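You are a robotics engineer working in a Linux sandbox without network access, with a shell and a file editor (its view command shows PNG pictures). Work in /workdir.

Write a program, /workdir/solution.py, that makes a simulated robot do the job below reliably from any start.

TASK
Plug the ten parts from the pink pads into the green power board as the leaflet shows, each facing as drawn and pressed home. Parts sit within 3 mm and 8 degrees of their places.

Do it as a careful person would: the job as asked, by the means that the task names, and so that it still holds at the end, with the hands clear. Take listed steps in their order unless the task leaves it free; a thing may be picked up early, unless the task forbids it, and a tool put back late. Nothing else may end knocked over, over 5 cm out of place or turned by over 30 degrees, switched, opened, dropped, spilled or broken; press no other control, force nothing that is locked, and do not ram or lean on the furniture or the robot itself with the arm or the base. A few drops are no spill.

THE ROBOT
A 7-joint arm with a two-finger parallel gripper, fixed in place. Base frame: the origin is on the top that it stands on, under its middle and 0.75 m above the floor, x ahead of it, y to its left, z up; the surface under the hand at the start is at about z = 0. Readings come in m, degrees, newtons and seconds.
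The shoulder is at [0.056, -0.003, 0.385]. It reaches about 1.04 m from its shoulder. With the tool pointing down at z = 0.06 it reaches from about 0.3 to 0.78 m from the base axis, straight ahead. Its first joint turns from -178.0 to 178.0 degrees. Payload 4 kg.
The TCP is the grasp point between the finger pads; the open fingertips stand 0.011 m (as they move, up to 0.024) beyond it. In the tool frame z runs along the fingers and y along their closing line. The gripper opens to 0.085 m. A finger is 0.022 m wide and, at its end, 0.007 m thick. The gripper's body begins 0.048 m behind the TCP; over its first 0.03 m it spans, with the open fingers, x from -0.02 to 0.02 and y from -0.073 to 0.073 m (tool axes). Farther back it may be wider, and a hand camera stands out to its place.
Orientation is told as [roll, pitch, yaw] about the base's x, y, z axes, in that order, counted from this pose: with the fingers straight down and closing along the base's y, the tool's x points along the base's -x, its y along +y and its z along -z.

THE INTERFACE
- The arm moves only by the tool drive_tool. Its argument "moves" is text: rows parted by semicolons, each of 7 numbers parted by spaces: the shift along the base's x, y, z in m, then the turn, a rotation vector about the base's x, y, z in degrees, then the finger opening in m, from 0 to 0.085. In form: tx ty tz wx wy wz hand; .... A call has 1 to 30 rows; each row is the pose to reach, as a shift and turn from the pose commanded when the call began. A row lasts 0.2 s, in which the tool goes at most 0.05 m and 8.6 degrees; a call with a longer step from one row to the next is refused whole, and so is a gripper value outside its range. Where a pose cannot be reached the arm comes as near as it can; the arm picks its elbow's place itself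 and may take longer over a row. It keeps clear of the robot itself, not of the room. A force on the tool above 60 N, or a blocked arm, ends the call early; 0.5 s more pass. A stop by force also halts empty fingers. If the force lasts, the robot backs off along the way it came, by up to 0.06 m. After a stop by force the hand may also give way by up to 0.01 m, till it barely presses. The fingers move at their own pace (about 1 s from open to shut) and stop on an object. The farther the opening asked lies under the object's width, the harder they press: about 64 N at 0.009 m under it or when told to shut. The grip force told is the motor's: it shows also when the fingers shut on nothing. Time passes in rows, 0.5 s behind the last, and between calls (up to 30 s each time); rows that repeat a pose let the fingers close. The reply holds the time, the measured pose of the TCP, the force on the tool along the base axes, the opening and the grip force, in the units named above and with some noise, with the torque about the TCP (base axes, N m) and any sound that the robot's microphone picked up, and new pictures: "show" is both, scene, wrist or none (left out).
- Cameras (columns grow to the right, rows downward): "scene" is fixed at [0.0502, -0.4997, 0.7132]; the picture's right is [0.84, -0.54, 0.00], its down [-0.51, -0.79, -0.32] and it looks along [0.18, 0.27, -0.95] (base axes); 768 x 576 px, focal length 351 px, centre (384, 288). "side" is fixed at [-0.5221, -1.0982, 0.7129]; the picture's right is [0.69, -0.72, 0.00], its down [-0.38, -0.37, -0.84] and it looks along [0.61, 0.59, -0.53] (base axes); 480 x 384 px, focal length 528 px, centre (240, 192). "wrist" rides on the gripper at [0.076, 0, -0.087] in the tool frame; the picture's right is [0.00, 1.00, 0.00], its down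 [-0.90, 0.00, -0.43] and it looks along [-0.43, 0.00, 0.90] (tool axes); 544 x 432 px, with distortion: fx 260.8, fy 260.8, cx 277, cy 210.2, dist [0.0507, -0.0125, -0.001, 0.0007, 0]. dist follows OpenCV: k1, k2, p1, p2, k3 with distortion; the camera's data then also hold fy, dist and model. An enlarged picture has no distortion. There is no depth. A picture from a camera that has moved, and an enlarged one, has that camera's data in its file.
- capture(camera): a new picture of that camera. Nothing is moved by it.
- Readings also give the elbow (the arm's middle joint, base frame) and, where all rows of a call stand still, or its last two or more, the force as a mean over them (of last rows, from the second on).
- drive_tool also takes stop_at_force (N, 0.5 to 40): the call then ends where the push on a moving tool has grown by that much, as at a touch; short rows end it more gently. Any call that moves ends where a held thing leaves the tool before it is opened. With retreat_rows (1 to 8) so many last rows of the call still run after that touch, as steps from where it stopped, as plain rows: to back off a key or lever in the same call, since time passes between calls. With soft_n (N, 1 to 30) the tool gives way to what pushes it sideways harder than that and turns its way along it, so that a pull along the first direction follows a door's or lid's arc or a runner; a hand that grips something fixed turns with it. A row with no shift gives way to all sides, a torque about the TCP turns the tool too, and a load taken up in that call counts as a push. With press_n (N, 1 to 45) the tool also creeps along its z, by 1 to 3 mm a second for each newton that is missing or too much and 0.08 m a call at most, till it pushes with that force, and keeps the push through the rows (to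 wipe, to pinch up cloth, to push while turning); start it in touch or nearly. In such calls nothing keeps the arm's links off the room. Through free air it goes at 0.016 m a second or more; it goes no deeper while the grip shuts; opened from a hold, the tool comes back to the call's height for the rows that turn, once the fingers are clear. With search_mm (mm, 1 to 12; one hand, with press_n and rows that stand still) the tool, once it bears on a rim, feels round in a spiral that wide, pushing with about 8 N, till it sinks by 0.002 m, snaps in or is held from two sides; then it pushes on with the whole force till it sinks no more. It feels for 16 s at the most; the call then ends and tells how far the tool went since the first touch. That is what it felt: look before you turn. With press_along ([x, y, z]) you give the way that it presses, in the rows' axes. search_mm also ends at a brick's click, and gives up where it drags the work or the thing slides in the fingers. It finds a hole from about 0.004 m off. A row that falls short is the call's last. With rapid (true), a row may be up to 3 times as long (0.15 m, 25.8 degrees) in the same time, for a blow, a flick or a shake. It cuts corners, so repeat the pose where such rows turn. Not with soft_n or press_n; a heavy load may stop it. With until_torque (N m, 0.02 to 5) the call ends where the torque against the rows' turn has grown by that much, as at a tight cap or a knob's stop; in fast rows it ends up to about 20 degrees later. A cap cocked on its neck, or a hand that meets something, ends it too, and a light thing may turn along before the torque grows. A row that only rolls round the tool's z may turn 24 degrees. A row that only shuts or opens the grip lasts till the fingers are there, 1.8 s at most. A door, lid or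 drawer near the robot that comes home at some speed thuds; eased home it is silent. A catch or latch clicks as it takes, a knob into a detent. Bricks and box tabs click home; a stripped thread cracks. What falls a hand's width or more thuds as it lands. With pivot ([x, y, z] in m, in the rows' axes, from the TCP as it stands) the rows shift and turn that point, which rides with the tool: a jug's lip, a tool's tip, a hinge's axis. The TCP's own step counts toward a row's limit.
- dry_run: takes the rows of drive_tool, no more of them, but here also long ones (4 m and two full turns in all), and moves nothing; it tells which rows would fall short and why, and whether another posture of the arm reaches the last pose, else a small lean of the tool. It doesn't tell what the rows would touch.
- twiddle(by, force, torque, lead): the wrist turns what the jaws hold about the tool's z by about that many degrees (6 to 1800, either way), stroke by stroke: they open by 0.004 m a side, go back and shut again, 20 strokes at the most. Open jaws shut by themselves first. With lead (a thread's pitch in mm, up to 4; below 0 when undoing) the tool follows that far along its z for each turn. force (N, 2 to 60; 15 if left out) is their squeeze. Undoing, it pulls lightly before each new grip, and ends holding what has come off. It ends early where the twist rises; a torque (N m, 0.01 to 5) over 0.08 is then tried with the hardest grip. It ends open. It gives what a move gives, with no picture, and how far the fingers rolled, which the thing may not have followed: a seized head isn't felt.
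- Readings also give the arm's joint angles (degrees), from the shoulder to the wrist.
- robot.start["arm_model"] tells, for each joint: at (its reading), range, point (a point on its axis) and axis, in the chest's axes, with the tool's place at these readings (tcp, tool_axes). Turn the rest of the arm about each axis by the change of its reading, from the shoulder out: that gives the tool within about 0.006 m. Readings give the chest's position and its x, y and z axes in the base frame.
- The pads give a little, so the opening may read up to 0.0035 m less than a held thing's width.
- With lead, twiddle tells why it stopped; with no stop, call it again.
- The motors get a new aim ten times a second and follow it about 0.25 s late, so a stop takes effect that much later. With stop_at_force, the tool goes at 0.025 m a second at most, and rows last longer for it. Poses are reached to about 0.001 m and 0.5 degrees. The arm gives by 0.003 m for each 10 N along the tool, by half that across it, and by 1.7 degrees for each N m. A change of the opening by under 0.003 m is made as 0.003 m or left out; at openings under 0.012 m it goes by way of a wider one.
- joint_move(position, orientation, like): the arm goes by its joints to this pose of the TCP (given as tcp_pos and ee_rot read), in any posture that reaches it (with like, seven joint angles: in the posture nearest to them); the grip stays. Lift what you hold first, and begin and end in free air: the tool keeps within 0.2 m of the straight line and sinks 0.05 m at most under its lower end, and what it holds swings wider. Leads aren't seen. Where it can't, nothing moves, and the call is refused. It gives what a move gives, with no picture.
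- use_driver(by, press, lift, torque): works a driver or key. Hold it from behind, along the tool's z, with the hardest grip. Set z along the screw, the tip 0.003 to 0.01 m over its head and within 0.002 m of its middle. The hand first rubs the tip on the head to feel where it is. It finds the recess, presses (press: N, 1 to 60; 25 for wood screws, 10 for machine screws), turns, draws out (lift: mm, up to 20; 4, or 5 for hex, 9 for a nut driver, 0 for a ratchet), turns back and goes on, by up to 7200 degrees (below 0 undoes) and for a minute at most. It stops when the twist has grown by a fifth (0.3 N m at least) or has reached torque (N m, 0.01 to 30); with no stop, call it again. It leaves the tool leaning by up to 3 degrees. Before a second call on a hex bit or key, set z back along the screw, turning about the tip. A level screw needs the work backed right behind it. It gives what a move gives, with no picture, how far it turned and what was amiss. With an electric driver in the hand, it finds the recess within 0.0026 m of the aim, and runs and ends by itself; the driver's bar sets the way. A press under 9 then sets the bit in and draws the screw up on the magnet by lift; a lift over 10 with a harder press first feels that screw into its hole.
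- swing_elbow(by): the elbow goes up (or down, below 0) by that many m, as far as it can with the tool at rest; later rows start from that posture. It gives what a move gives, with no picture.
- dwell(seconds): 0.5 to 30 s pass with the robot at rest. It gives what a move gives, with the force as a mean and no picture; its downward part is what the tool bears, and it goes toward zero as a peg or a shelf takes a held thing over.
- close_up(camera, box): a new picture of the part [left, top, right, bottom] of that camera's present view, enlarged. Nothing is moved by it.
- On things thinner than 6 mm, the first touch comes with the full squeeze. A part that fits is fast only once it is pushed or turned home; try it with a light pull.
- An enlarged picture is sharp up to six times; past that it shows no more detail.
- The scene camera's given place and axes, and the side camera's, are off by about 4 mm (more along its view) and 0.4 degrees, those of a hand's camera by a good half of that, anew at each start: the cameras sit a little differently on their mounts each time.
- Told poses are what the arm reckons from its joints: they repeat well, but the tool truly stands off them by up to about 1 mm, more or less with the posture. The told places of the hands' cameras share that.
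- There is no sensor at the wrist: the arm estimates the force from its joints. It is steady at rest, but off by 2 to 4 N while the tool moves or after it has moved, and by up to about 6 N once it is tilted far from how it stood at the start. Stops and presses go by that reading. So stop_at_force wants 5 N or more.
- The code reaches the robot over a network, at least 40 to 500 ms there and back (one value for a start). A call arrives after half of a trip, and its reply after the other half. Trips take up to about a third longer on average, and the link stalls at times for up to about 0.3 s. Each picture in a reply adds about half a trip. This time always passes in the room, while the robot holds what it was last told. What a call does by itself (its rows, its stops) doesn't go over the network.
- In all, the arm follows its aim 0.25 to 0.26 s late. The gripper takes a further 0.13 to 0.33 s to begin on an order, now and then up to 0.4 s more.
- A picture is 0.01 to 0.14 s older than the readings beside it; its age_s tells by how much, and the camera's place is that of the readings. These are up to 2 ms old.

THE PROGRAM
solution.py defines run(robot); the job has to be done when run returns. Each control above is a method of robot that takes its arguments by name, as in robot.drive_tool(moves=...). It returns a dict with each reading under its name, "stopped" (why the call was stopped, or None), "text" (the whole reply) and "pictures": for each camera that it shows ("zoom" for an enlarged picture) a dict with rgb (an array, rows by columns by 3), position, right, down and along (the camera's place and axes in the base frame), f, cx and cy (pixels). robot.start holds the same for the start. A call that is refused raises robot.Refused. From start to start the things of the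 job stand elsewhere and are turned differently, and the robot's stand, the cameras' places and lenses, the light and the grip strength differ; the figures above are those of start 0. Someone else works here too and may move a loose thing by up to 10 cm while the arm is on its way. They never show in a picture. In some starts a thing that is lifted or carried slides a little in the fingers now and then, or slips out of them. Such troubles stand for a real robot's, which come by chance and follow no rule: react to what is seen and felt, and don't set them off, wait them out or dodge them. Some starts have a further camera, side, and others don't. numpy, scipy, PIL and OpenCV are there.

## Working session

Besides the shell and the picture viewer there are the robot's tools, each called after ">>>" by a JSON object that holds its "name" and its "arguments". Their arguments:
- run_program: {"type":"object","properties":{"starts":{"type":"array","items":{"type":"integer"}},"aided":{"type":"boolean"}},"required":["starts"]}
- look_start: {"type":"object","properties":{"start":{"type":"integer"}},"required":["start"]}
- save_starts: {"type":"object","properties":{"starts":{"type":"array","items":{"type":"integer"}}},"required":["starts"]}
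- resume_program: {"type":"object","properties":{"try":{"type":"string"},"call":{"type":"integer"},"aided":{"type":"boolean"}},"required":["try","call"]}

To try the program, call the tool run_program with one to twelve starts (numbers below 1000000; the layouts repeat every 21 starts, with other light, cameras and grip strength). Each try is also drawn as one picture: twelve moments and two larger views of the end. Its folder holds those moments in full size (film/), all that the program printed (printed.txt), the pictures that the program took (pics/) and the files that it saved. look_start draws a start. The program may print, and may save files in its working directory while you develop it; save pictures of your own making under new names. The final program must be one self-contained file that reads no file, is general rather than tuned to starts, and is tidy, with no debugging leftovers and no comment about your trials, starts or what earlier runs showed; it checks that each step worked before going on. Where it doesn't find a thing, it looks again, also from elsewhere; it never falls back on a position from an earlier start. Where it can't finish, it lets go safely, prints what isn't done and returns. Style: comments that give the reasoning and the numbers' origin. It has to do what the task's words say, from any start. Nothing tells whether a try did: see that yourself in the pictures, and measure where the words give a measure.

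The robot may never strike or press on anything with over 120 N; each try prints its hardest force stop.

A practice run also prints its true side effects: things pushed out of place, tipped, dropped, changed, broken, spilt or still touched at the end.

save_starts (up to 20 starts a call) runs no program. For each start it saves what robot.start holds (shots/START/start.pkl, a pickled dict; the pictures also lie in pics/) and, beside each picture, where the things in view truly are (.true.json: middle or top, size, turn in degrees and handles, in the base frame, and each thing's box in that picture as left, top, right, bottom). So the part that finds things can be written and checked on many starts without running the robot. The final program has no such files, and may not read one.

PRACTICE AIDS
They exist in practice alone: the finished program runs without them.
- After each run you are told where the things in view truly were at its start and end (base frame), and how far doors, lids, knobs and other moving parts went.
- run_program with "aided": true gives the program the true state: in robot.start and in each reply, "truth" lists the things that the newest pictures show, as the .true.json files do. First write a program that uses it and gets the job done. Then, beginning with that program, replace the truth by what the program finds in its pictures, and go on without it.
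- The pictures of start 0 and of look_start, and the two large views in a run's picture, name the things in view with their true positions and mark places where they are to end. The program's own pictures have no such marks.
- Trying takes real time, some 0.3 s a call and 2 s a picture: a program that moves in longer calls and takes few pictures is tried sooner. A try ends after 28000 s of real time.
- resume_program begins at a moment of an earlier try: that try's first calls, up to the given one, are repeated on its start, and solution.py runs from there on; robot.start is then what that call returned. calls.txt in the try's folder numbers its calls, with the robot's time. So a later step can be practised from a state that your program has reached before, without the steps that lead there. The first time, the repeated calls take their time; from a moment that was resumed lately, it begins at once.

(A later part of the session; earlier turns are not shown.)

```bash
cd /workdir && cat src/e_arm.py
```

```text
# ----------------------------------------------------------------------------
# The arm
# ----------------------------------------------------------------------------

class Mishap(Exception):
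    """A step did not work; the job looks again and tries anew."""


class Slipped(Mishap):
    """The part has left the fingers."""


class Moved(Mishap):
    """The board or a pad is no longer where it was."""


class Unseen(Mishap):
    """The held part does not show as it should."""


class Lost(Mishap):
    """A part is not to be found, or not to be got at."""


TOOL_DOWN = np.diag([-1.0, 1.0, -1.0])
CAMERA = pose(np.array([[0, 1, 0], [-0.9026, 0, -0.4305], [-0.4305, 0, 0.9026]]).T, (76, 0, -87))
# The camera sees the fingertips 34 degrees off the tool's axis; a sight at 11 degrees is well clear of them.
SIGHT = turn(EY, -11) @ EZ


class Joints:
    """Forward and inverse kinematics, from the arm's own description. Angles in radians."""

    # Degrees kept from each joint's end stop, so that the short straight moves never meet one.
    SPARE = np.array([8, 6, 8, 2, 10, 4, 10])

    def __init__(self, start):
        model = start["arm_model"]
        chest = pose(np.array(start["chest axes"]).T, 1000 * np.array(start["chest position"]))
        self.at, self.limits = np.radians(model["at"]), np.radians(model["range"])
        self.points = carry(chest, 1000 * np.array(model["point"]))
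        self.axes = unit(np.array(model["axis"]) @ chest[:3, :3].T)
        self.tool = chest @ pose(squared_up(np.array(model["tool_axes"]).T), 1000 * np.array(model["tcp"]))
        upright, points, _ = self.forward(np.zeros(7))
        self.shoulder, self.upright = np.r_[points[0, :2], points[1, 2]], upright[:3, :3]
        self.upper, self.fore, self.hand = np.diff([*points[1::2, 2], upright[2, 3]])

    def forward(self, q):
        """The tool's pose, and a point on each joint's axis with that axis."""
        T, points, axes = np.eye(4), [], []
        turns = Rotation.from_rotvec(self.axes * (q - self.at)[:, None]).as_matrix()
        for R, point, axis in zip(turns, self.points, self.axes):
            points.append(carry(T, point))
            axes.append(T[:3, :3] @ axis)
            T = T @ pose(R, point - R @ point)
        return T @ self.tool, np.array(points), np.array(axes)

    def follow(self, q, T):
        """The posture nearest to q that reaches T, or None."""
        for _ in range(10):
            now, points, axes = self.forward(q)
            error = difference(T, now) * [1, 1, 1, 300, 300, 300]
            if np.abs(error).max() < 0.3:
                return q if (self.room(q) > self.SPARE / 2).all() else None
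            J = np.c_[np.cross(axes, now[:3, 3] - points), 300 * axes].T
            q = q + J.T @ np.linalg.solve(J @ J.T + 10 * np.eye(6), error)
        return None

    def room(self, q):
        return np.degrees(np.minimum(q - self.limits[:, 0], self.limits[:, 1] - q))

    def best(self, T, near=None):
        """The easiest posture for T and its cost (inf: out of reach), taking the links as straight."""
        reach = T[:3, 3] - self.hand * T[:3, 2] - self.shoulder
        d = np.linalg.norm(reach)
        bend = (d * d - self.upper ** 2 - self.fore ** 2) / (2 * self.upper * self.fore)
        if not -1 < bend < 0.95:  # an elbow straighter than 18 degrees moves the tool poorly
            return None, np.inf
        # The elbow lies on a circle about the line from shoulder to wrist; keep it on the upper half.
        swing = np.radians(np.arange(-60, 61, 5.0))[:, None]
        out = (d * d + self.upper ** 2 - self.fore ** 2) / (2 * d)
        aside = unit(np.cross(reach, EZ))
        elbow = reach * out / d + np.sqrt(self.upper ** 2 - out ** 2) * (
            np.cos(swing) * np.cross(aside, reach / d) + np.sin(swing) * aside)
        z3, z4 = elbow / self.upper, (reach - elbow) / self.fore
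        hinge = unit(np.cross(z3, z4))

        def euler(M):
            return np.stack([np.arctan2(M[:, 1, 2], M[:, 0, 2]), np.arccos(np.clip(M[:, 2, 2], -1, 1)),
                             np.arctan2(M[:, 2, 1], -M[:, 2, 0])], 1)

        shoulder = euler(np.stack([np.cross(hinge, z3), hinge, z3], 2)) * [1, 1, -1]
        wrist = euler(np.stack([np.cross(hinge, z4), hinge, z4], 1) @ T[:3, :3] @ self.upright.T) * [-1, 1, -1]
        q = np.concatenate([np.c_[shoulder, np.full(len(swing), np.arccos(bend)), w]
                            for w in (wrist, wrist * [1, -1, 1] + [np.pi, 0, np.pi])])
        q = (q + np.pi) % (2 * np.pi) - np.pi
        room = self.room(q)
        cost = np.tile(swing[:, 0], 2) ** 2 + (np.maximum(1 - room / 30, 0) ** 2).sum(1) + (q[:, 5] < 0)
        cost += np.maximum(1 - np.abs(q[:, 5]) / 0.25, 0)  # a straight wrist spins at each small move
        if near is not None:
            cost += 0.04 * ((q - near) ** 2).sum(1)
        cost[(room < self.SPARE).any(1)] = np.inf
        return q[cost.argmin()], cost.min()

    def posture(self, T, near=None):
        q, cost = self.best(T, near)
        return self.follow(q, T) if np.isfinite(cost) else None

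    def between(self, a, b):
        """Postures from a to b, bent so that the tool keeps near the straight line and leans little."""
        A, B = self.forward(a)[0], self.forward(b)[0]
        way = []
        for share in np.linspace(0, 1, self.legs(a, b) + 1)[1:-1]:
            q = even = a + share * (b - a)
            wanted = A + share * (B - A)
            for _ in range(6):
                T, points, axes = self.forward(q)
                # A radian of lean counts as 150 mm of distance, a radian of any joint as 60.
                J = np.c_[np.cross(axes, T[:3, 3] - points), 150 * np.cross(axes, T[:3, 2]), 60 * np.eye(7)].T
                error = np.r_[wanted[:3, 3] - T[:3, 3], 150 * (unit(wanted[:3, 2]) - T[:3, 2]), 60 * (even - q)]
                q = np.clip(q + np.linalg.lstsq(J, error)[0], *(self.limits + np.radians(np.outer(self.SPARE, (0.5, -0.5)))).T)
            way.append(q)
        return [a, *way, b]

    @staticmethod
    def legs(a, b):
        """Into how many joint moves to part a way so that the tool bows out by 30 mm at the most."""
        return int(np.ceil((np.abs(b - a) / np.radians([35, 25, 40, 35, 45, 40, 120])).max() - 0.01))

    def bulk(self, q, carried):
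        """The solids of the forearm, and of all that the tool carries, in this posture."""
        T, points, axes = self.forward(q)
        along = unit(points[5] - points[3])
        across = unit(np.cross(axes[3], along))
        forearm = pose(np.array([across, np.cross(along, across), along]).T, points[3])
        return np.concatenate([placed(T, carried), placed(forearm, solids(((-52, 52), (-60, 60), (-50, self.fore))))])


class Arm:
    """The robot's controls in mm and poses. T is the tool as measured, aim as last commanded."""

    def __init__(self, robot):
        self.robot, self.joints = robot, Joints(robot.start)
        self.lens = robot.start["pictures"]["wrist"]
        self.camera = CAMERA
        self.snapped = False
        self.note(robot.start)
        self.aim, self.opening = self.T, min(self.gap, 85)

    def note(self, reply):
        self.T = pose(Rotation.from_euler("xyz", reply["ee_rot"], degrees=True).as_matrix() @ TOOL_DOWN,
                      1000 * np.array(reply["tcp_pos"]))
        self.q, self.gap = np.radians(reply["joint angles"]), 1000 * reply["finger_gap"]
        self.force, self.squeeze = np.array(reply["force"]), reply["gripper_force"]
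        heard = [line for line in reply["text"].splitlines() if line.startswith("heard")]
        self.snapped |= any(word in line for line in heard for word in ("snap", "click"))
        self.stopped = reply["stopped"]
        if self.stopped:
            self.aim = self.T
            if "left the tool" in self.stopped:
                raise Slipped("the part slipped out of the fingers")

    def glide(self, T, pace=20.0, opening=None, detour=(), **options):
        """Go straight to T at `pace` mm a row, after the shifts of a detour; tells whether the move ran to its end."""
        self.opening = self.opening if opening is None else opening
        step = difference(T, self.aim) * [1, 1, 1, *[180 / np.pi] * 3]
        count = int(np.clip(np.ceil(max(np.linalg.norm(step[:3]) / pace, np.linalg.norm(step[3:]) / 5)), 1, 27))
        shares = np.minimum(np.arange(1, count + 2) / count, 1)  # a last row at rest lets the arm settle
        steps = [np.r_[aside, 0, 0, 0] for aside in detour] + [share * step for share in shares]
        rows = [np.r_[step[:3] / 1000, step[3:], self.opening / 1000] for step in steps]
        try:
            reply = self.robot.drive_tool(moves="; ".join(" ".join(f"{v:.5f}" for v in row) for row in rows), **options)
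        except self.robot.Refused as refusal:
            raise Mishap(f"a move was refused: {refusal}")
        self.aim = T
        self.note(reply)
        return not self.stopped

    def settle(self, T, ways=(EX, EY), point=np.zeros(3)):
        """Go to T in free air, until a point of the tool is within 0.3 mm of its place along these ways.

        The arm makes no step under 1 mm, so it lands anywhere within 0.6 mm of its aim and cannot be
        nudged from there. It can step aside and land anew, though; about one landing in three is good.
        """
        if not np.allclose(T, self.aim):
            self.glide(T)
        drift = np.zeros(3)
        for count in range(12):
            error = carry(self.T, point) - carry(T, point)
            if np.linalg.norm(error + drift) > 4:
                raise Mishap("the tool fell short of its place")
            if np.linalg.norm(ways @ error) < 0.25 + 0.02 * count and np.linalg.norm(error) < 1:
                return
            # What goes beyond that scatter, or comes again and again, is an error of the aim as kept here.
            error -= 0.75 * np.clip(error, -0.6, 0.6)
            self.aim, drift = shift(error) @ self.aim, drift + error
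            self.glide(T, detour=[2.5 * unit(np.array([1, np.tan(2.4 * count)])[:len(ways)] @ ways)])

    def grip(self, opening):
        self.opening = float(np.clip(opening, 0, 85))
        self.note(self.robot.drive_tool(moves=f"0 0 0 0 0 0 {self.opening / 1000:.4f}"))

    def is_clear(self, postures, carried, obstacles, margin):
        """Whether the way through these postures keeps the margin, or what its ends allow."""
        way = [postures[0]]
        for a, b in zip(postures, postures[1:]):
            # No point of the hand is farther than these levers (mm) from each joint.
            count = int(np.abs(b - a) @ [700, 700, 500, 500, 300, 350, 110] / 25) + 2
            way += list(np.linspace(a, b, count)[1:])
        ends = [clearance(self.joints.bulk(q, carried), obstacles, enough=margin)[0] for q in (way[0], way[-1])]
        chunks = (np.concatenate([self.joints.bulk(q, carried) for q in way[first::4]]) for first in range(min(4, len(way))))
        return all(clearance(chunk, obstacles, enough=margin)[0] > min(ends) - 1.5 for chunk in chunks)

    def route(self, goal, carried, obstacles):
        """Postures that lead to the goal through free air, as low and as straight as will do."""
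        ends = [self.joints.forward(q)[0] for q in (self.q, goal)]
        chance = np.random.default_rng(0)
        # There is more room higher up, and nearer to the robot.
        for lift, inward, detours in ((0, 0, 0), (25, 0, 0), (60, 0, 0), (120, 0, 10), (120, 0.25, 10),
                                      (200, 0.4, 10), (0, 0, 30), (200, 0, 30), (200, 0.3, 60), (60, 0, 100)):
            a, b = (self.joints.follow(q, shift(lift * EZ - inward * T[:3, 3] * [1, 1, 0]) @ T)
                    for q, T in zip((self.q, goal), ends))
            a, b = self.q if a is None else a, goal if b is None else b
            # A detour leans the upper arm back and opens the elbow, which raises the hand.
            bends = chance.normal([0, -0.3, 0, -0.3, 0, 0.2, 0], [0.25, 0.2, 0.2, 0.3, 0.2, 0.4, 0.3], (detours, 7))
            for middle in [self.joints.between(a, b), *([a, (a + b) / 2 + bend, b] for bend in sorted(bends, key=np.linalg.norm))]:
                way = [self.q, *middle, goal]
                if (self.joints.room(np.array(way[2:-2] or way)) > 0).all() and self.is_clear(way, carried, obstacles, 12):
                    return way
        raise Mishap("no clear way for the arm")

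    def travel(self, goal, obstacles, load=solids()):
        """Go to a posture by the joints, in legs so short that the robot keeps to the checked way."""
        way = self.route(goal, np.concatenate([hand(self.gap), load]), obstacles)
        for a, b in zip(way, way[1:]):
            for q in np.linspace(a, b, self.joints.legs(a, b) + 1)[1:]:
                T = self.joints.forward(q)[0]
                try:
                    reply = self.robot.joint_move(
                        position=(T[:3, 3] / 1000).tolist(), like=np.degrees(q).tolist(),
                        orientation=Rotation.from_matrix(T[:3, :3] @ TOOL_DOWN).as_euler("xyz", degrees=True).tolist())
                except self.robot.Refused:
                    self.glide(T)  # over one leg the straight way is much the same
                else:
                    self.aim = T
                    self.note(reply)
                if self.stopped or np.linalg.norm(self.T[:3, 3] - T[:3, 3]) > 10:
                    raise Mishap(f"the arm did not get through: {self.stopped}")

    def face(self, target, distance, obstacles, taken=(), screens=solids(), load=solids()):
        """Bring the camera to where it sees the target past the screens, from another side than those taken."""
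        options = []
        for lean, azimuth in itertools.product((14, 26, 38), range(0, 360, 30)):
            outward = turn(EZ, azimuth) @ turn(EY, lean)
            apart = min((np.degrees(np.arccos(min(outward[:, 2] @ unit(eye - target), 1))) for eye in taken), default=90)
            beam = placed(pose(outward, target), solids(((-4, 4), (-4, 4), (10, distance))))
            # Views 40 degrees apart fix the depth about as well as the other two directions.
            fault = max(40 - apart, 0) / 8 + abs(lean - 26) / 40 + (8 - clearance(beam, screens, enough=8)[0]) / 6
            for yaw in range(0, 360, 30):
                R = turn(EZ, yaw) @ TOOL_DOWN
                R = turn(np.cross(outward[:, 2], R @ SIGHT), np.degrees(np.arccos(-outward[:, 2] @ R @ SIGHT))) @ R
                T = pose(R, target + distance * outward[:, 2] - R @ CAMERA[:3, 3])
                q, cost = self.joints.best(T, self.q)
                if np.isfinite(cost):
                    options.append((fault + cost + 0.15 * np.abs(q - self.q).sum(), T))
        carried = np.concatenate([hand(self.gap), load])
        for _, T in sorted(options, key=lambda option: option[0]):
            q = self.joints.posture(T, self.q)
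            if q is not None and clearance(self.joints.bulk(q, carried), obstacles)[0] > 11:
                return self.travel(q, obstacles, load)
        if distance > 350:
            raise Mishap("no place to look from")
        self.face(target, 1.3 * distance, obstacles, taken, screens, load)

    def look(self, target, width):
        """A picture from the hand camera, enlarged to show `width` mm across at the target."""
        x, y, z = carry(inv(self.T @ self.camera), target)
        whole = np.array(self.lens["rgb"].shape[1::-1], float)
        size = np.clip(width * self.lens["f"] / z / whole[0], 1 / 6, 0.95) * whole
        middle = self.lens["f"] * np.array([x, y]) / z + [self.lens["cx"], self.lens["cy"]]
        corner = np.clip(middle - size / 2, 0, whole - size)
        reply = self.robot.close_up(camera="wrist", box=np.r_[corner, corner + size].tolist())
        # The camera's place is taken from the tool's, so that what it sees is right for the fingers.
        return View(reply["pictures"]["zoom"], self.T @ self.camera)
```

```bash
cd /workdir && cat src/h_bench.py
```

```text
# ----------------------------------------------------------------------------
# What is where on the bench
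# ----------------------------------------------------------------------------

BENCH = solids(((-2000, 2000), (-2000, 2000), (-50, 0)))
PLATFORM = solids(((-92, 115), (-140, 300), (0, 103)))  # that the arm stands on
# The leaflet leans back from the front edge of its foot, on two gussets that begin 60 mm from its ends.
FOOT = Shape([box(span(0, 420), span(0, 191), (0, 3), "grey")], pitch=5)
SHEET, LEANING = Shape([box(span(0, 420), (0, 3), (0, 297), "grey")], pitch=50), pose(turn(EX, -30), (0, -93, 3))
STAND = np.concatenate([FOOT.solids, solids((span(0, 300), span(0, 191), (0, 264))),
                        placed(LEANING, solids((span(0, 426), (-12, 16), (0, 300))))])
# The board with the space under its PCB, and its two capacitors.
BOARD_SOLIDS = np.concatenate([BOARD.solids, solids(
    (span(0, 200), span(0, 124), (-PCB_TOP, 0)), (span(-90, 8), span(0, 8), (0, 9)), (span(-30, 8), span(1, 8), (0, 9)))])
# Tools lie beside the row of pads and board, the taller the farther out: (distance, height).
TOOLS_BEGIN = 115.0
CLUTTER = solids(*[((-1500, 1500), (side * out, side * 1500), (0, height)) for side in (1, -1)
                   for out, height in ((TOOLS_BEGIN, 32), (230, 95), (330, 200), (500, 1000))])
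LEVEL = trust((100, 100, 0.5), (0.15, 0.15, 100))  # for things that stand flat on the bench


class Part:
    """One of the ten parts: its pose, if known, and whether it is home in its socket."""

    def __init__(self, socket):
        self.socket, self.kind, self.name = socket, socket.kind, f"{socket.kind.name} ({socket.label})"
        self.T, self.home, self.snapped = None, False, False
        self.last = None  # where it was last seen or felt
        self.mistaken = []  # places where something only looked like it from afar


class Bench:
    def __init__(self, arm):
        self.arm, self.parts = arm, [Part(socket) for socket in SOCKETS]
        self.board, self.pads, self.row, self.balance = None, [], None, np.ones(3)
        # Until the leaflet is found, the hand stays above its height everywhere.
        self.clutter, self.stand = solids(), solids(((-2000, 2000), (-2000, 2000), (0, 270)))
        self.calibrated = False
        self.doubt = False  # whether things may have been disturbed since the last survey

    def placed_parts(self, but):
        poses = ((p, self.board @ p.socket.home if p.home else p.T) for p in self.parts if p is not but)
        return [(part.kind, T) for part, T in poses if T is not None]

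    def plugged(self, board):
        return [(part.kind.shape, board @ part.socket.home) for part in self.parts if part.home]

    def shapes(self, but=None):
        return ([(pad.shape, T) for pad, T in self.pads] + [(BOARD, self.board)] * (self.board is not None)
                + [(kind.shape, T) for kind, T in self.placed_parts(but)])

    def things(self, but=None):
        """The solids of all that has been measured. What the fingers need not come near is grown by 1.5 mm."""
        shunned = np.concatenate([PLATFORM, self.stand] + [placed(T, kind.solids) for kind, T in self.placed_parts(but)])
        shunned[:, 4] += 1.5
        board = [] if self.board is None else [placed(self.board, BOARD_SOLIDS)]
        return np.concatenate([BENCH, shunned, *board] + [placed(T, pad.shape.solids) for pad, T in self.pads])

    def obstacles(self, but=None):
        return np.concatenate([self.things(but), self.clutter])

    def views(self, target, distance, width, count, but=None, load=solids(), views=()):
        """Add to the views, each from another side, until there are so many."""
        views = list(views)
        while len(views) < count:
            self.arm.face(target, distance, self.obstacles(), [v.T[:3, 3] for v in views], self.things(but), load)
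            views.append(self.arm.look(target, width))
        return views

    def overviews(self, places, load=solids()):
        """Wide views from high above these places along the row, as far as the arm gets there."""
        views = []
        for along in places:
            try:
                views += self.views(carry(self.row, (along, 0, 0)), 500, 1000, 1, load=load)
            except Slipped:
                raise
            except Mishap:
                continue
        return views

    def survey(self):
        """Find the leaflet, the board, the pads and the parts on and around them."""
        if self.row is None:
            self.find_row()
        # Looking down on both ends and on the middle of the row shows the leaflet wherever it is in the way.
        views = self.overviews((-300, -80, 80, 300))
        grid = level_grid(self.row[:3, 3], 800, 4, 3)
        pads = find_pads(views, grid)
        if len(pads) < 2:
            raise Mishap("the pads are not in sight")
        self.find_stand(views, grid)
        self.find_board(views)
        views = [self.views(T[:3, 3] + 10 * EZ, 300, 320, 2) for T in pads]
        before = [(part, part.T) for part in self.parts if not self.on_board(part)]
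        self.pads = []
        for part, _ in before:
            part.T = None
        self.pads = [self.measure_pad(*found) for found in zip(pads, views)]
        self.spot(sum(views, []))
        for part, T in before:  # what lies farther off than these views show gets its close look later
            if part.T is None and T is not None and self.is_vacant(T, part):
                part.T = T
        self.doubt = False

    def is_vacant(self, T, but):
        return all(np.linalg.norm((T - other)[:3, 3]) > 12 for _, other in self.placed_parts(but))

    def on_board(self, part):
        return part.T is not None and beyond(carry(inv(self.board), part.T[:3, 3]), BOARD.size[:2]) < 0

    def move_board(self, T):
        """What lies on the board moves with it."""
        for part in self.parts:
            if self.on_board(part):
                part.T = T @ inv(self.board) @ part.T
        self.board = T

    def find_row(self):
        """Find the two pads roughly: with the cameras as they stand, then from other places."""
        robot, grid = self.arm.robot, level_grid((0, 0), 900, 6, PAD_TOP)
        views = [View(picture) for picture in robot.start["pictures"].values()]
        start = heading(self.arm.T[:3, 3])
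        for swing in (0, 35, -35, 70, -70, 105, -105, 140, -140):
            pads = [T[:3, 3] for T in find_pads(views, grid)]
            if len(pads) == 2:
                self.row = pose(turn(EZ, heading(pads[1] - pads[0])), np.mean(pads, axis=0))
                self.clutter = placed(self.row, CLUTTER)
                return
            with contextlib.suppress(Mishap):
                views += self.views(turn(EZ, start + swing) @ (450 * EX), 480, 1000, 1)
            views.append(View(robot.capture(camera="scene")["pictures"]["scene"]))
        raise Mishap("the pads are not in sight")

    def find_stand(self, views, grid):
        """The leaflet stands beyond one end of the row and faces the reader's side, where the floor shows."""
        grey = hues(views, grid)[1]
        grey[beyond(grid - PLATFORM[0, 3], 2 * PLATFORM[0, 4, :2] + 60) < 0] = 0
        aside = carry(inv(self.row), grid)[..., 1]
        back = self.row[:3, 1] * np.subtract(*[np.nanmean(grey[np.abs(aside - y) < 60]) for y in (-230, 230)])
        for rough, score in rectangles(grey, grid, FOOT.size[:2], 10):
            along, aside, _ = np.abs(carry(inv(self.row), rough[:3, 3]))
            if score > 0.4 and along > 350 and aside < 130:  # it scores about 0.6, but so does the floor
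                starts = [rough @ pose(turn(EZ, 180 * (rough[:3, 1] @ back < 0) + yaw), (0, off, 0))
                          for yaw, off in ((0, 0), (6, 0), (-6, 0), (0, 20), (0, -20))]
                T, share = max((fit(FOOT, T, views, (16, 8, 4, 2), (T, 1000 * LEVEL), [(SHEET, T @ LEANING)]) for T in starts),
                               key=lambda found: found[1])
                if share > 0.5:
                    self.stand = placed(T, STAND)
                    return
        if not self.pads:  # once it is known, it is only followed
            raise Mishap("the leaflet is not in sight")

    def find_board(self, overviews, load=solids()):
        grid = level_grid(self.row[:3, 3], 360, 3, PCB_TOP - 4)
        candidates = rectangles(hues(overviews, grid)[1], grid, (212, 134), 4)
        for rough, _ in sorted(candidates, key=lambda c: np.linalg.norm(c[0][:3, 3] - self.row[:3, 3]) / 1000 - c[1]):
            rough = shift(PCB_TOP * EZ) @ rough
            views = self.views(rough[:3, 3], 270, 290, 2, load=load)
            starts = [rough @ pose(turn(EZ, half + yaw), (0, aside, 0))
                      for half in (0, 180) for yaw, aside in ((0, 0), (3, 0), (-3, 0), (0, 6), (0, -6))]
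            T, share = max((fit(BOARD, T, views[:1], (8, 5, 3, 1.5), (T, LEVEL / 25), self.plugged(T)) for T in starts),
                           key=lambda found: found[1])
            if share > 0.4:
                self.move_board(T)
                return self.measure_board(views)
        raise Mishap("the board is not in sight")

    def measure_board(self, views):
        """Fit the board; the first time also find how the camera sits, since all views must agree on it."""
        arm = self.arm
        if not self.calibrated:
            views = self.views(self.board[:3, 3], 260, 270, 5, views=views)
        seen = [inv(view.T) @ fit(BOARD, self.board, [view], (6, 4, 2.5, 1.2, 0.6), others=self.plugged(self.board))[0]
                for view in views]
        level = levelled(self.board, PCB_TOP)
        # A mount is off by about 2.5 mm and 0.25 degrees; one view is good to 0.3 mm and 0.17 degrees.
        loose = np.repeat([2.5, 0.004], 3) * (0.01 if self.calibrated else 1)

        def unknowns(x):
            return nudged(np.eye(4), x[:6]), nudged(level, np.r_[x[6:8], 0, 0, 0, x[8]])

        def errors(x):
            mount, board = unknowns(x)
            return np.concatenate([x[:6] / loose] + [difference(view.T @ mount @ T, board) / np.repeat([0.3, 0.003], 3)
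                                                     for view, T in zip(views, seen)])

        mount, self.board = unknowns(least_squares(errors, np.zeros(9), loss="soft_l1", f_scale=2).x)
        arm.camera, self.calibrated = arm.camera @ mount, True

    def measure_pad(self, rough, views):
        inner = carry(rough, level_grid((0, 0), 55, 3, PAD_TOP))
        self.balance = PINK / np.median([sample(view.rgb, view.project(inner)) for view in views], axis=(0, 1, 2))
        evidence = [Evidence(view, self.balance, rough[:3, 3], 0, self.shapes()) for view in views]
        options = []
        for pad, yaw in itertools.product(PADS, (0, 90, 180, 270)):
            T = rough @ pose(turn(EZ, yaw))
            T, share = fit(pad.shape, T, views, (10, 6, 3, 1.5), (T, LEVEL))
            # Empty seats tell by their edges which pad it is and how it lies, the others by the parts on them.
            ratings = [sum(e.rate(kind.shape, T @ seat) for e in evidence) for kind, seat in pad.seats]
            options.append((share + 0.15 * sum(max(right / (area + 20), 0) for right, area in ratings), pad, T))
        _, pad, T = max(options, key=lambda option: option[0])
        return pad, levelled(T, 0)

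    def follow_pads(self, place):
        """Keep up with a pad near this place that has been nudged by some millimetres."""
        for index, (pad, T) in enumerate(self.pads):
            if np.linalg.norm(T[:2, 3] - place[:2]) < 130:
                others = [(kind.shape, where) for kind, where in self.placed_parts(None)]
                now, share = fit(pad.shape, T, [self.arm.look(place, 220)], (8, 4, 2, 1), (T, LEVEL * 10), others)
                if share > 0.4 and np.linalg.norm(carry(now @ inv(T), place) - place) > 1.5:
                    self.pads[index] = pad, levelled(now, 0)

    def seated(self, part, near, within):
        """Starts for a fit: the part standing either way round in each of its seats, or its socket, near a point."""
        seats = [T @ seat for pad, T in self.pads for kind, seat in pad.seats if kind is part.kind]
        seats += [self.board @ part.socket.home] * (part.last is not None)
        poses = [T @ pose(turn(EZ, yaw)) for T in seats for yaw in (0, 180) if np.linalg.norm(T[:2, 3] - near[:2]) < within]
        return [(T, (T, trust(0.8, 2))) for T in poses]

    def spot(self, views, wanted=None):
        """Look for all missing parts in wide views: in their seats, and wherever their colours gather."""
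        middles = [view.on_level(view.size / 2, 13) for view in views]
        grid = level_grid(np.mean(middles, axis=0), 200 + np.ptp(middles, axis=0).max() / 2, 2, 13)
        grid[beyond(carry(inv(self.board), grid), BOARD.size[:2]) < 0, 2] = PCB_TOP + 9
        evidence = [Evidence(view, self.balance, middle, 0, self.shapes()) for view, middle in zip(views, middles)]
        # Of two like parts, the one that has not been handled has the first claim.
        for part in sorted(self.parts, key=lambda part: part.last is not None):
            if part.home or part.T is not None:
                continue
            kind, others = part.kind, self.shapes()
            heat = sum(e.heat(kind, grid) for e in evidence)
            places = [grid[cell] for cell in peaks(heat, kind.radius * 0.6, 5) if heat[cell] > 0.2 * heat.max()]
            trials = [(T[:3, 3], [(T, prior)]) for T, prior in self.seated(part, grid[0, 0], np.inf)]
            candidates = []
            for place, starts in trials + [(place, None) for place in places]:
                near = [e for e in evidence if e.view.inside(e.view.project(place))]
                if not near or any(np.linalg.norm(place[:2] - other[:2]) < 20 for other in part.mistaken):
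                    continue
                # This is a lenient test, the more so in a seat and for the part that gets the strict close look next.
                share, match = (0.3, -0.4) if starts or part is wanted else (0.45, -0.1)
                starts = starts or [(T, None) for T in guesses(kind, near, shift(place - kind.shape.middle), anyhow(7), 4)]
                found = likeliest(kind, near, starts, others, 2)
                if found.share > (0.2 if found.right > 40 else share) and found.match > match and self.rests(part, found.T):
                    among_tools = abs(carry(inv(self.row), found.T[:3, 3])[1]) > TOOLS_BEGIN  # some resemble parts
                    candidates.append((0.5 * min(found.match, 0.6) + found.share - 0.3 * among_tools, found.T))
                    if candidates[-1][0] > 0.9:
                        break
            if candidates:
                part.T = max(candidates, key=lambda candidate: candidate[0])[1]
                for e in evidence:
                    e.leave_out(kind.shape, part.T)

    def rests(self, part, T):
        """Whether a part in this pose neither floats nor sinks into anything but a seat or a socket."""
        body, things = placed(T, part.kind.solids), self.things(part)
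        return clearance(body, things)[0] < 4 and clearance(body[:-1], things)[0] > -4

    def inspect(self, part):
        """Measure a part from close by; tells whether it still is where it was last seen."""
        kind, rough, views = part.kind, part.T, []
        part.last, others = carry(rough, kind.shape.middle), self.shapes(part)
        for count in (2, 4):  # more views where glare or a neighbour leaves the first ones in doubt
            views = self.views(part.last, 190, 3 * kind.radius, count, but=part, views=views)
            evidence = [Evidence(view, self.balance, part.last, kind.radius + 3, others) for view in views]
            starts = [(T, None) for T in [rough, *guesses(kind, evidence, rough, anyhow(4))]]
            found = likeliest(kind, evidence, starts + self.seated(part, part.last, 12), others, 24)
            if not 0.35 < found.share < 0.65 and (found.share < 0.5 or found.match > 0.1):
                break
        sure = found.share > 0.5 and found.share + found.match > 0.65 and found.area > 30 and self.rests(part, found.T)
        part.T = found.T if sure else None
        return sure

    def locate(self, part):
        """Make sure of a part's pose: where it was, else on the pads, where it was last, and all over the work place."""
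        def found(views=()):
            for _ in range(3):
                if part.T is None and views:
                    self.spot(views, part)
                if part.T is None:
                    return False
                if self.inspect(part):
                    self.follow_pads(part.last)
                    return True
                part.mistaken.append(part.last)
            return False

        if not self.doubt and found():
            return
        lookouts = [] if part.last is None else [part.last * [1, 1, 0]]
        lookouts += [carry(self.row, (along, aside, 0)) for aside in (0, 130, -130) for along in (0, 210, -210)]
        part.mistaken = []
        self.survey()
        if found():
            return
        for target in lookouts:
            try:
                if found(self.views(target + 10 * EZ, 300, 340, 2)):
                    return
            except Mishap:
                continue
        part.mistaken = []
        raise Lost(f"the {part.name} is nowhere in sight")

    def off_home(self, part, T):
        """For a pose of a part: where its pins' tips are from their home, its lean, and its turn from its facing."""
        S, tips = inv(self.board @ part.socket.home) @ T, -part.kind.plug_length * EZ
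        return carry(S, tips) - tips, slant(S[:3, 2]), min(abs(heading((S @ R)[:3, 0])) for R in part.kind.turns)

    def shows_home(self, part, views):
        """Whether the views show the part within 2 mm and 5 degrees of its place; the task allows 3 and 8."""
        home = self.board @ part.socket.home
        T, share = fit(part.kind.shape, home, views, (2, 1.2, 0.6), (home, trust(0.3, 1.5)), self.shapes(part))
        return share > 0.4 and np.linalg.norm((T - home)[:3, 3]) < 2 and angle(inv(home) @ T) < 5
```

```bash
cd /workdir && cat src/i_plan.py
```

```text
# ----------------------------------------------------------------------------
# Choosing a grasp that suits both the place where a part is and the place where it goes
# ----------------------------------------------------------------------------

HOVER = 35.0  # the tool stops this far over a grasp, and looks, before it goes down
MARGIN = 0.7  # the least gap beside the fingers: about what the tool misses its place by
FAIR = 4.2  # the cost of a fair grasp; the best cost about 2
STEEPEST = 63.0  # degrees that the tool may lean before the gripper's body meets the bench


class Grasp:
    """The tool's pose G in the part's axes; bite is how deep the gripped faces lie inside the pads' outline."""

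    def __init__(self, G, width, bite):
        self.G, self.width, self.bite, self.opening = G, width, bite, width + 6
        self.solids = np.concatenate([hand(width)[:6], hand(self.opening)])


def way_out(tool):
    """The steepest way up that keeps the open fingers on both sides of the part."""
    return unit(EZ - tool[:3, 1] * tool[2, 1])


def hover_posture(bench, tool, near=None):
    """A posture over the tool's pose from which the arm can go straight down to it, or None."""
    joints = bench.arm.joints
    for q in (joints.posture(tool, wish) for wish in (near, None)):
        if q is not None and clearance(joints.bulk(q, solids()), bench.obstacles())[0] >= 10:
            q = joints.follow(q, shift(HOVER * way_out(tool)) @ tool)
            if q is not None:
                return q
    return None


class Family:
    """The grasps that close on one block of a part with the tool turned by R: a place for the TCP makes one of them."""

    def __init__(self, kind, axis, block, cost, R):
        self.kind, self.axis, self.block, self.cost, self.R, self.width = kind, axis, block, cost, R, np.ptp(block[axis])

    def grasps(self):
        """The places for the TCP, their bites and costs, and how far they grip beside the line of a push."""
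        middle, half, R = self.block.mean(1), np.ptp(self.block, axis=1) / 2, self.R
        face = np.array(list(itertools.product(*[np.linspace(-h, h, 11) if k != self.axis else [0] for k, h in enumerate(half)])))
        x, _, z = (face @ R).T
        most = 2 * round(x.max() / 2) + 8
        aside, depth = (grid.reshape(-1, 1) for grid in np.meshgrid(np.arange(-most, most + 1, 2),
                                                                    np.arange(z.min() + 1.5, z.max() + 6, 0.3)))
        inside = np.minimum(11 - np.abs(x - aside), depth - z)  # a pad is 22 mm wide
        bite, touched = inside.max(1), np.clip(inside, 0, 1)
        beside = (middle + touched @ face / (touched.sum(1, keepdims=True) + 1e-9))[:, :2] * (np.arange(2) != self.axis)
        cost = 10 / np.clip(bite, 0.1, 6) + 0.6 * (1 - touched.mean(1)) + 0.02 * np.abs(aside[:, 0])
        places = middle + aside * R[:, 0] + (depth - fingertip(self.width)) * R[:, 2]
        free = clearance(placed(pose(R), hand(self.width + 2.4)), self.kind.solids, places) > MARGIN
        return [values[(bite >= 1.8) & free] for values in (places, bite, cost, np.linalg.norm(beside, axis=1))]


@functools.cache
def families(kind):
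    """One for each hold, either way round, and every 5 degrees about its axis."""
    found = []
    for (axis, block, cost), side, pitch in itertools.product(kind.holds, (1, -1), range(0, 360, 5)):
        y = side * np.eye(3)[axis]
        z = turn(y, pitch) @ (EY if axis == 2 else EZ)
        found.append(Family(kind, axis, block, cost, np.array([np.cross(y, z), y, z]).T))
    return found


class Site:
    """A pose of a part among the other things, and what grasps cost there.

    In a seat or a socket its pins have to be threaded; in a socket it is pushed as well.
    """

    def __init__(self, bench, part, T, cost=0.0, threaded=False, pushed=False):
        self.bench, self.things, self.T, self.cost = bench, bench.things(part), T, cost
        self.threaded, self.pushed = threaded, pushed
        leans = np.degrees(np.arccos(np.clip([-T[2, :3] @ family.R[:, 2] for family in families(part.kind)], -1, 1)))
        self.leans = {family: lean for family, lean in zip(families(part.kind), leans) if lean < STEEPEST}
        self.strain, self.crowding = functools.cache(self.strain), functools.cache(self.crowding)

    def strain(self, family):
        """The cost of the tool's turn."""
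        tool = self.T @ pose(family.R, family.block.mean(1) - 20 * family.R[:, 2])
        cost = self.cost + (self.leans[family] / 45) ** 2 + 0.5 * self.bench.arm.joints.best(tool)[1]
        # The pins and the holes are seen best from about 30 degrees aside.
        glance = slant(tool[:3, :3] @ (CAMERA[:3, 3] - 24 * EZ))
        return cost + self.threaded * (family.cost + ((glance - 30) / 45) ** 2)

    def crowding(self, family):
        """The cost of each of a family's grasps for the little room that it has, and for its weakness."""
        places, bites, _, beside = family.grasps
        T = shift(-1.2 * self.pushed * EZ) @ self.T  # the fingers get that much lower when they push
        there, shifts = placed(T @ pose(family.R), Grasp(None, family.width, 0).solids), places @ T[:3, :3].T
        gaps = np.minimum(clearance(there, self.things, shifts, 3), clearance(there[12:], self.bench.clutter, shifts, 3))
        # A push that passes beside the gripped patch turns the part in the fingers. A part that topples
        # cannot be let go and pressed afterwards, so its grasp has to bear the whole push.
        weakness = (beside / 4) ** 2 + family.kind.topples * (8 / bites) ** 2 if self.pushed else (beside / 28) ** 2
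        return np.where(gaps > MARGIN, 0.12 * (3 - gaps) ** 2 + weakness, np.inf)

    def admits(self, grasp):
        """Whether the hand can come down to a grasp."""
        tool = self.T @ grasp.G
        return (clearance(placed(tool, grasp.solids), self.things, np.outer(range(3, 36, 4), way_out(tool))).min() > MARGIN
                and hover_posture(self.bench, tool) is not None)


def choose_grasp(start, goals):
    """The best (cost, grasp, goal) for taking a part from one site to one of some others; cost inf if there is none."""
    options = [(start.strain(family) + goal.strain(family), family, goal)
               for goal in goals for family in goal.leans if family in start.leans and len(family.grasps[0])]
    best = np.inf, None, None
    for strain, family, goal in sorted(options, key=lambda option: option[0]):
        places, bites, costs, _ = family.grasps
        costs = strain + costs + start.crowding(family)
        if costs.min() < best[0]:
            costs += goal.crowding(family)
            grasp = Grasp(pose(family.R, places[costs.argmin()]), family.width, bites[costs.argmin()])
            if costs.min() < best[0] and start.admits(grasp) and goal.admits(grasp):
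                best = costs.min(), grasp, goal
        if strain + 10 / 6 > best[0]:
            break
    return best


@functools.cache
def resting_poses(kind):
    """The ways in which a part lies steadily on a level top at the origin, the most upright first."""
    corners, found = kind.shape.corners, []
    for plane in np.unique(ConvexHull(corners).equations.round(5), axis=0):
        down = plane[:3]
        R = turn(np.cross(down, -EZ) + 1e-6 * EX, slant(-down))
        T = pose(R, -(R @ kind.body) * [1, 1, 0] - plane[3] * EZ)
        points = carry(T, corners)
        footing = ConvexHull(points[points[:, 2] < 0.05, :2], qhull_options="QJ")
        if -footing.equations[:, 2].max() > 0.25 * carry(T, kind.body)[2]:  # it takes a tilt of 14 degrees to tip it
            found.append(T)
    return sorted(found, key=lambda T: -T[2, 2])


def free_places(bench, part, rest):
    """Poses, on the pads between their seats, in which a part can be put down; the nearer pad first."""
    things, near = bench.things(part), bench.arm.T if part.T is None else part.T
    pads = sorted((T for _, T in bench.pads), key=lambda T: np.linalg.norm((T - near)[:2, 3]))
    for (x, y), pad in itertools.product(((0, 20), (-46, -52), (46, -52), (0, 50), (0, -12)), pads):
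        poses = [pad @ pose(turn(EZ, yaw), (x, y, PAD_TOP)) @ rest for yaw in range(0, 360, 45)]
        yield from (T for T in poses if clearance(placed(shift(4 * EZ) @ T, part.kind.solids), things)[0] > 3.5)


def propped_places(bench, part):
    """Poses in which a flat part stands on a long edge with its face against a seat; alone it would fall over."""
    things, (_, edge, face) = bench.things(part), part.kind.shape.hi.max(0)
    for (pad, T), yaw, flip in itertools.product(bench.pads, range(0, 360, 90), (0, 180)):
        for kind, seat in pad.seats:
            side = (0, pad.SEAT_SIZES[kind][yaw % 180 == 0] / 2 + face + 1.5, PAD_TOP + edge - SEAT_TOP)
            place = T @ seat @ pose(turn(EZ, yaw)) @ pose(turn(EY, flip) @ turn(EX, 90), side)
            if clearance(placed(shift(2 * EZ) @ place, part.kind.solids), things)[0] > 1:
                yield place


def free_seats(bench, part):
    """The poses in which a part that goes in either way round can be stood in a seat of its own."""
    seats = [T @ seat for pad, T in bench.pads for kind, seat in pad.seats if kind is part.kind]
    return [seat @ S for seat in seats for S in part.kind.turns if len(part.kind.turns) > 1 and bench.is_vacant(seat, part)]


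def stopovers(bench, part):
    """Where a part may be put down on its way, and how far it may fall there; that leaves the fingers more room."""
    rests = resting_poses(part.kind)
    for rest in rests:
        if len(rests) == 2 and slant(rest[:3, 2]) > 170:  # a flat part, which lies only on its pins or its face
            yield from ((place, 4) for place in propped_places(bench, part))
        yield from ((place, 8) for place in free_places(bench, part, rest))


def plan(bench, part):
    """A grasp for the part and the site to take it to: its socket, or a better place to grasp it. Else None, None."""
    socket = [Site(bench, part, bench.board @ part.socket.home @ S, 0, True, True) for S in part.kind.turns]
    seats = [Site(bench, part, T, 0, True) for T in free_seats(bench, part)]
    stops = [(Site(bench, part, place), Site(bench, part, shift(fall * EZ) @ place, 2)) for place, fall in stopovers(bench, part)]

    def leg(site, goals):
        cost, *step = choose_grasp(site, goals)
        return (cost / FAIR) ** 2, *step

    from_seat = 2 + (leg(Site(bench, part, seats[0].T), socket)[0] if seats else np.inf)

    @functools.cache
    def way(site, most):
        """The best way on from a site with so many stopovers on the pads at most. Each costs 2, and a fair grasp 1."""
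        best = leg(site, socket)
        if best[0] > from_seat:
            cost, *step = leg(site, seats)
            best = min(best, (cost + from_seat, *step), key=lambda option: option[0])
        for count, stop in enumerate(stops * (most > 0)):
            if best[0] < 2 * most + 0.5 + count / 100:  # the longer the search, the less particular
                break
            if most > 1 or way(stop[0], 0)[0] + 2 < best[0]:
                cost, *step = leg(site, stop)
                if cost + 2 < best[0] and cost + 2 + way(stop[0], most - 1)[0] < best[0]:
                    best = cost + 2 + way(stop[0], most - 1)[0], *step
        return best

    start = Site(bench, part, part.T)
    if leg(start, [start])[0] < np.inf:
        for most in (1, 2, 3):
            cost, *step = way(start, most)
            if cost < np.inf:
                return step
    return None, None


def shoving_pose(bench, part, stroke):
    """The tool's pose from which the closed fingertips can shove the part by that stroke, or None."""
    things, body, way = bench.things(part), placed(part.T, part.kind.solids), unit(stroke)
    start = np.r_[carry(part.T, part.kind.body)[:2], carry(part.T, part.kind.shape.corners)[:, 2].min() + 1.5]
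    backs, tips = np.arange(0, 50, 0.5), np.array(list(itertools.product((-11, 11), (-7.4, 7.4), [fingertip(0)])))
    for lean, yaw, azimuth in itertools.product((0, 15, 30), (90, 270, 0, 180), range(0, 360, 45)):
        R = turn(EZ, heading(way)) @ turn(turn(EZ, azimuth) @ EX, lean) @ turn(EZ, yaw) @ TOOL_DOWN
        low = tips @ R.T
        tool = pose(R, start - np.r_[low.mean(0)[:2], low[:, 2].min()])
        down = np.outer(range(0, 36, 4), way_out(tool))
        gaps = clearance(placed(tool, hand(0)), body, (down - backs[:, None, None] * way).reshape(-1, 3))
        tool = shift(-way * backs[(gaps.reshape(len(backs), -1).min(1) > 1.5).argmax()]) @ tool
        there, shifts = placed(tool, hand(0)), np.r_[down, np.linspace(0 * stroke, stroke, 10)]
        if (min(clearance(there, things, shifts).min(), clearance(there[6:], bench.clutter, shifts).min()) > 1
                and all(hover_posture(bench, T) is not None for T in (tool, shift(stroke) @ tool))):
            return tool
    return None


def plan_shove(bench, part):
    """How to shove a part that is hemmed in to where it can be grasped: the tool's pose and its stroke."""
    things, body, middle = bench.things(part), placed(part.T, part.kind.solids), carry(part.T, part.kind.body)
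    floor = carry(part.T, part.kind.shape.corners)[:, 2].min()
    footing = np.array([(*(middle[:2] + corner), floor - 1.5) for corner in itertools.product((-5, 5), repeat=2)])
    options = []
    for azimuth, length in itertools.product(range(0, 360, 15), (12, 22, 35)):
        stroke = turn(EZ, azimuth) @ (length * EX)
        gaps = clearance(body, things, np.linspace(0 * stroke, stroke, 12) + 1.5 * EZ)
        # The part must neither run into anything nor fall off what it lies on.
        if gaps.min() < min(gaps[0], 0.5) - 0.1 or clearance(solids([span(0, 1)] * 3), things, footing + stroke).max() > 0:
            continue
        # It turns on the way by an amount that is not known, so it should have room at any turn.
        ends = [Site(bench, part, shift(middle + stroke) @ pose(turn(EZ, yaw)) @ shift(-middle) @ part.T) for yaw in (-25, 0, 25)]
        options.append((sum(min(choose_grasp(end, [end])[0], 20) for end in ends) + length / 10, stroke))
    for _, stroke in sorted(options, key=lambda option: option[0]):
        tool = shoving_pose(bench, part, stroke)
        if tool is not None:
            return tool, stroke
    raise Lost(f"the fingers find no room at the {part.name}")
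```

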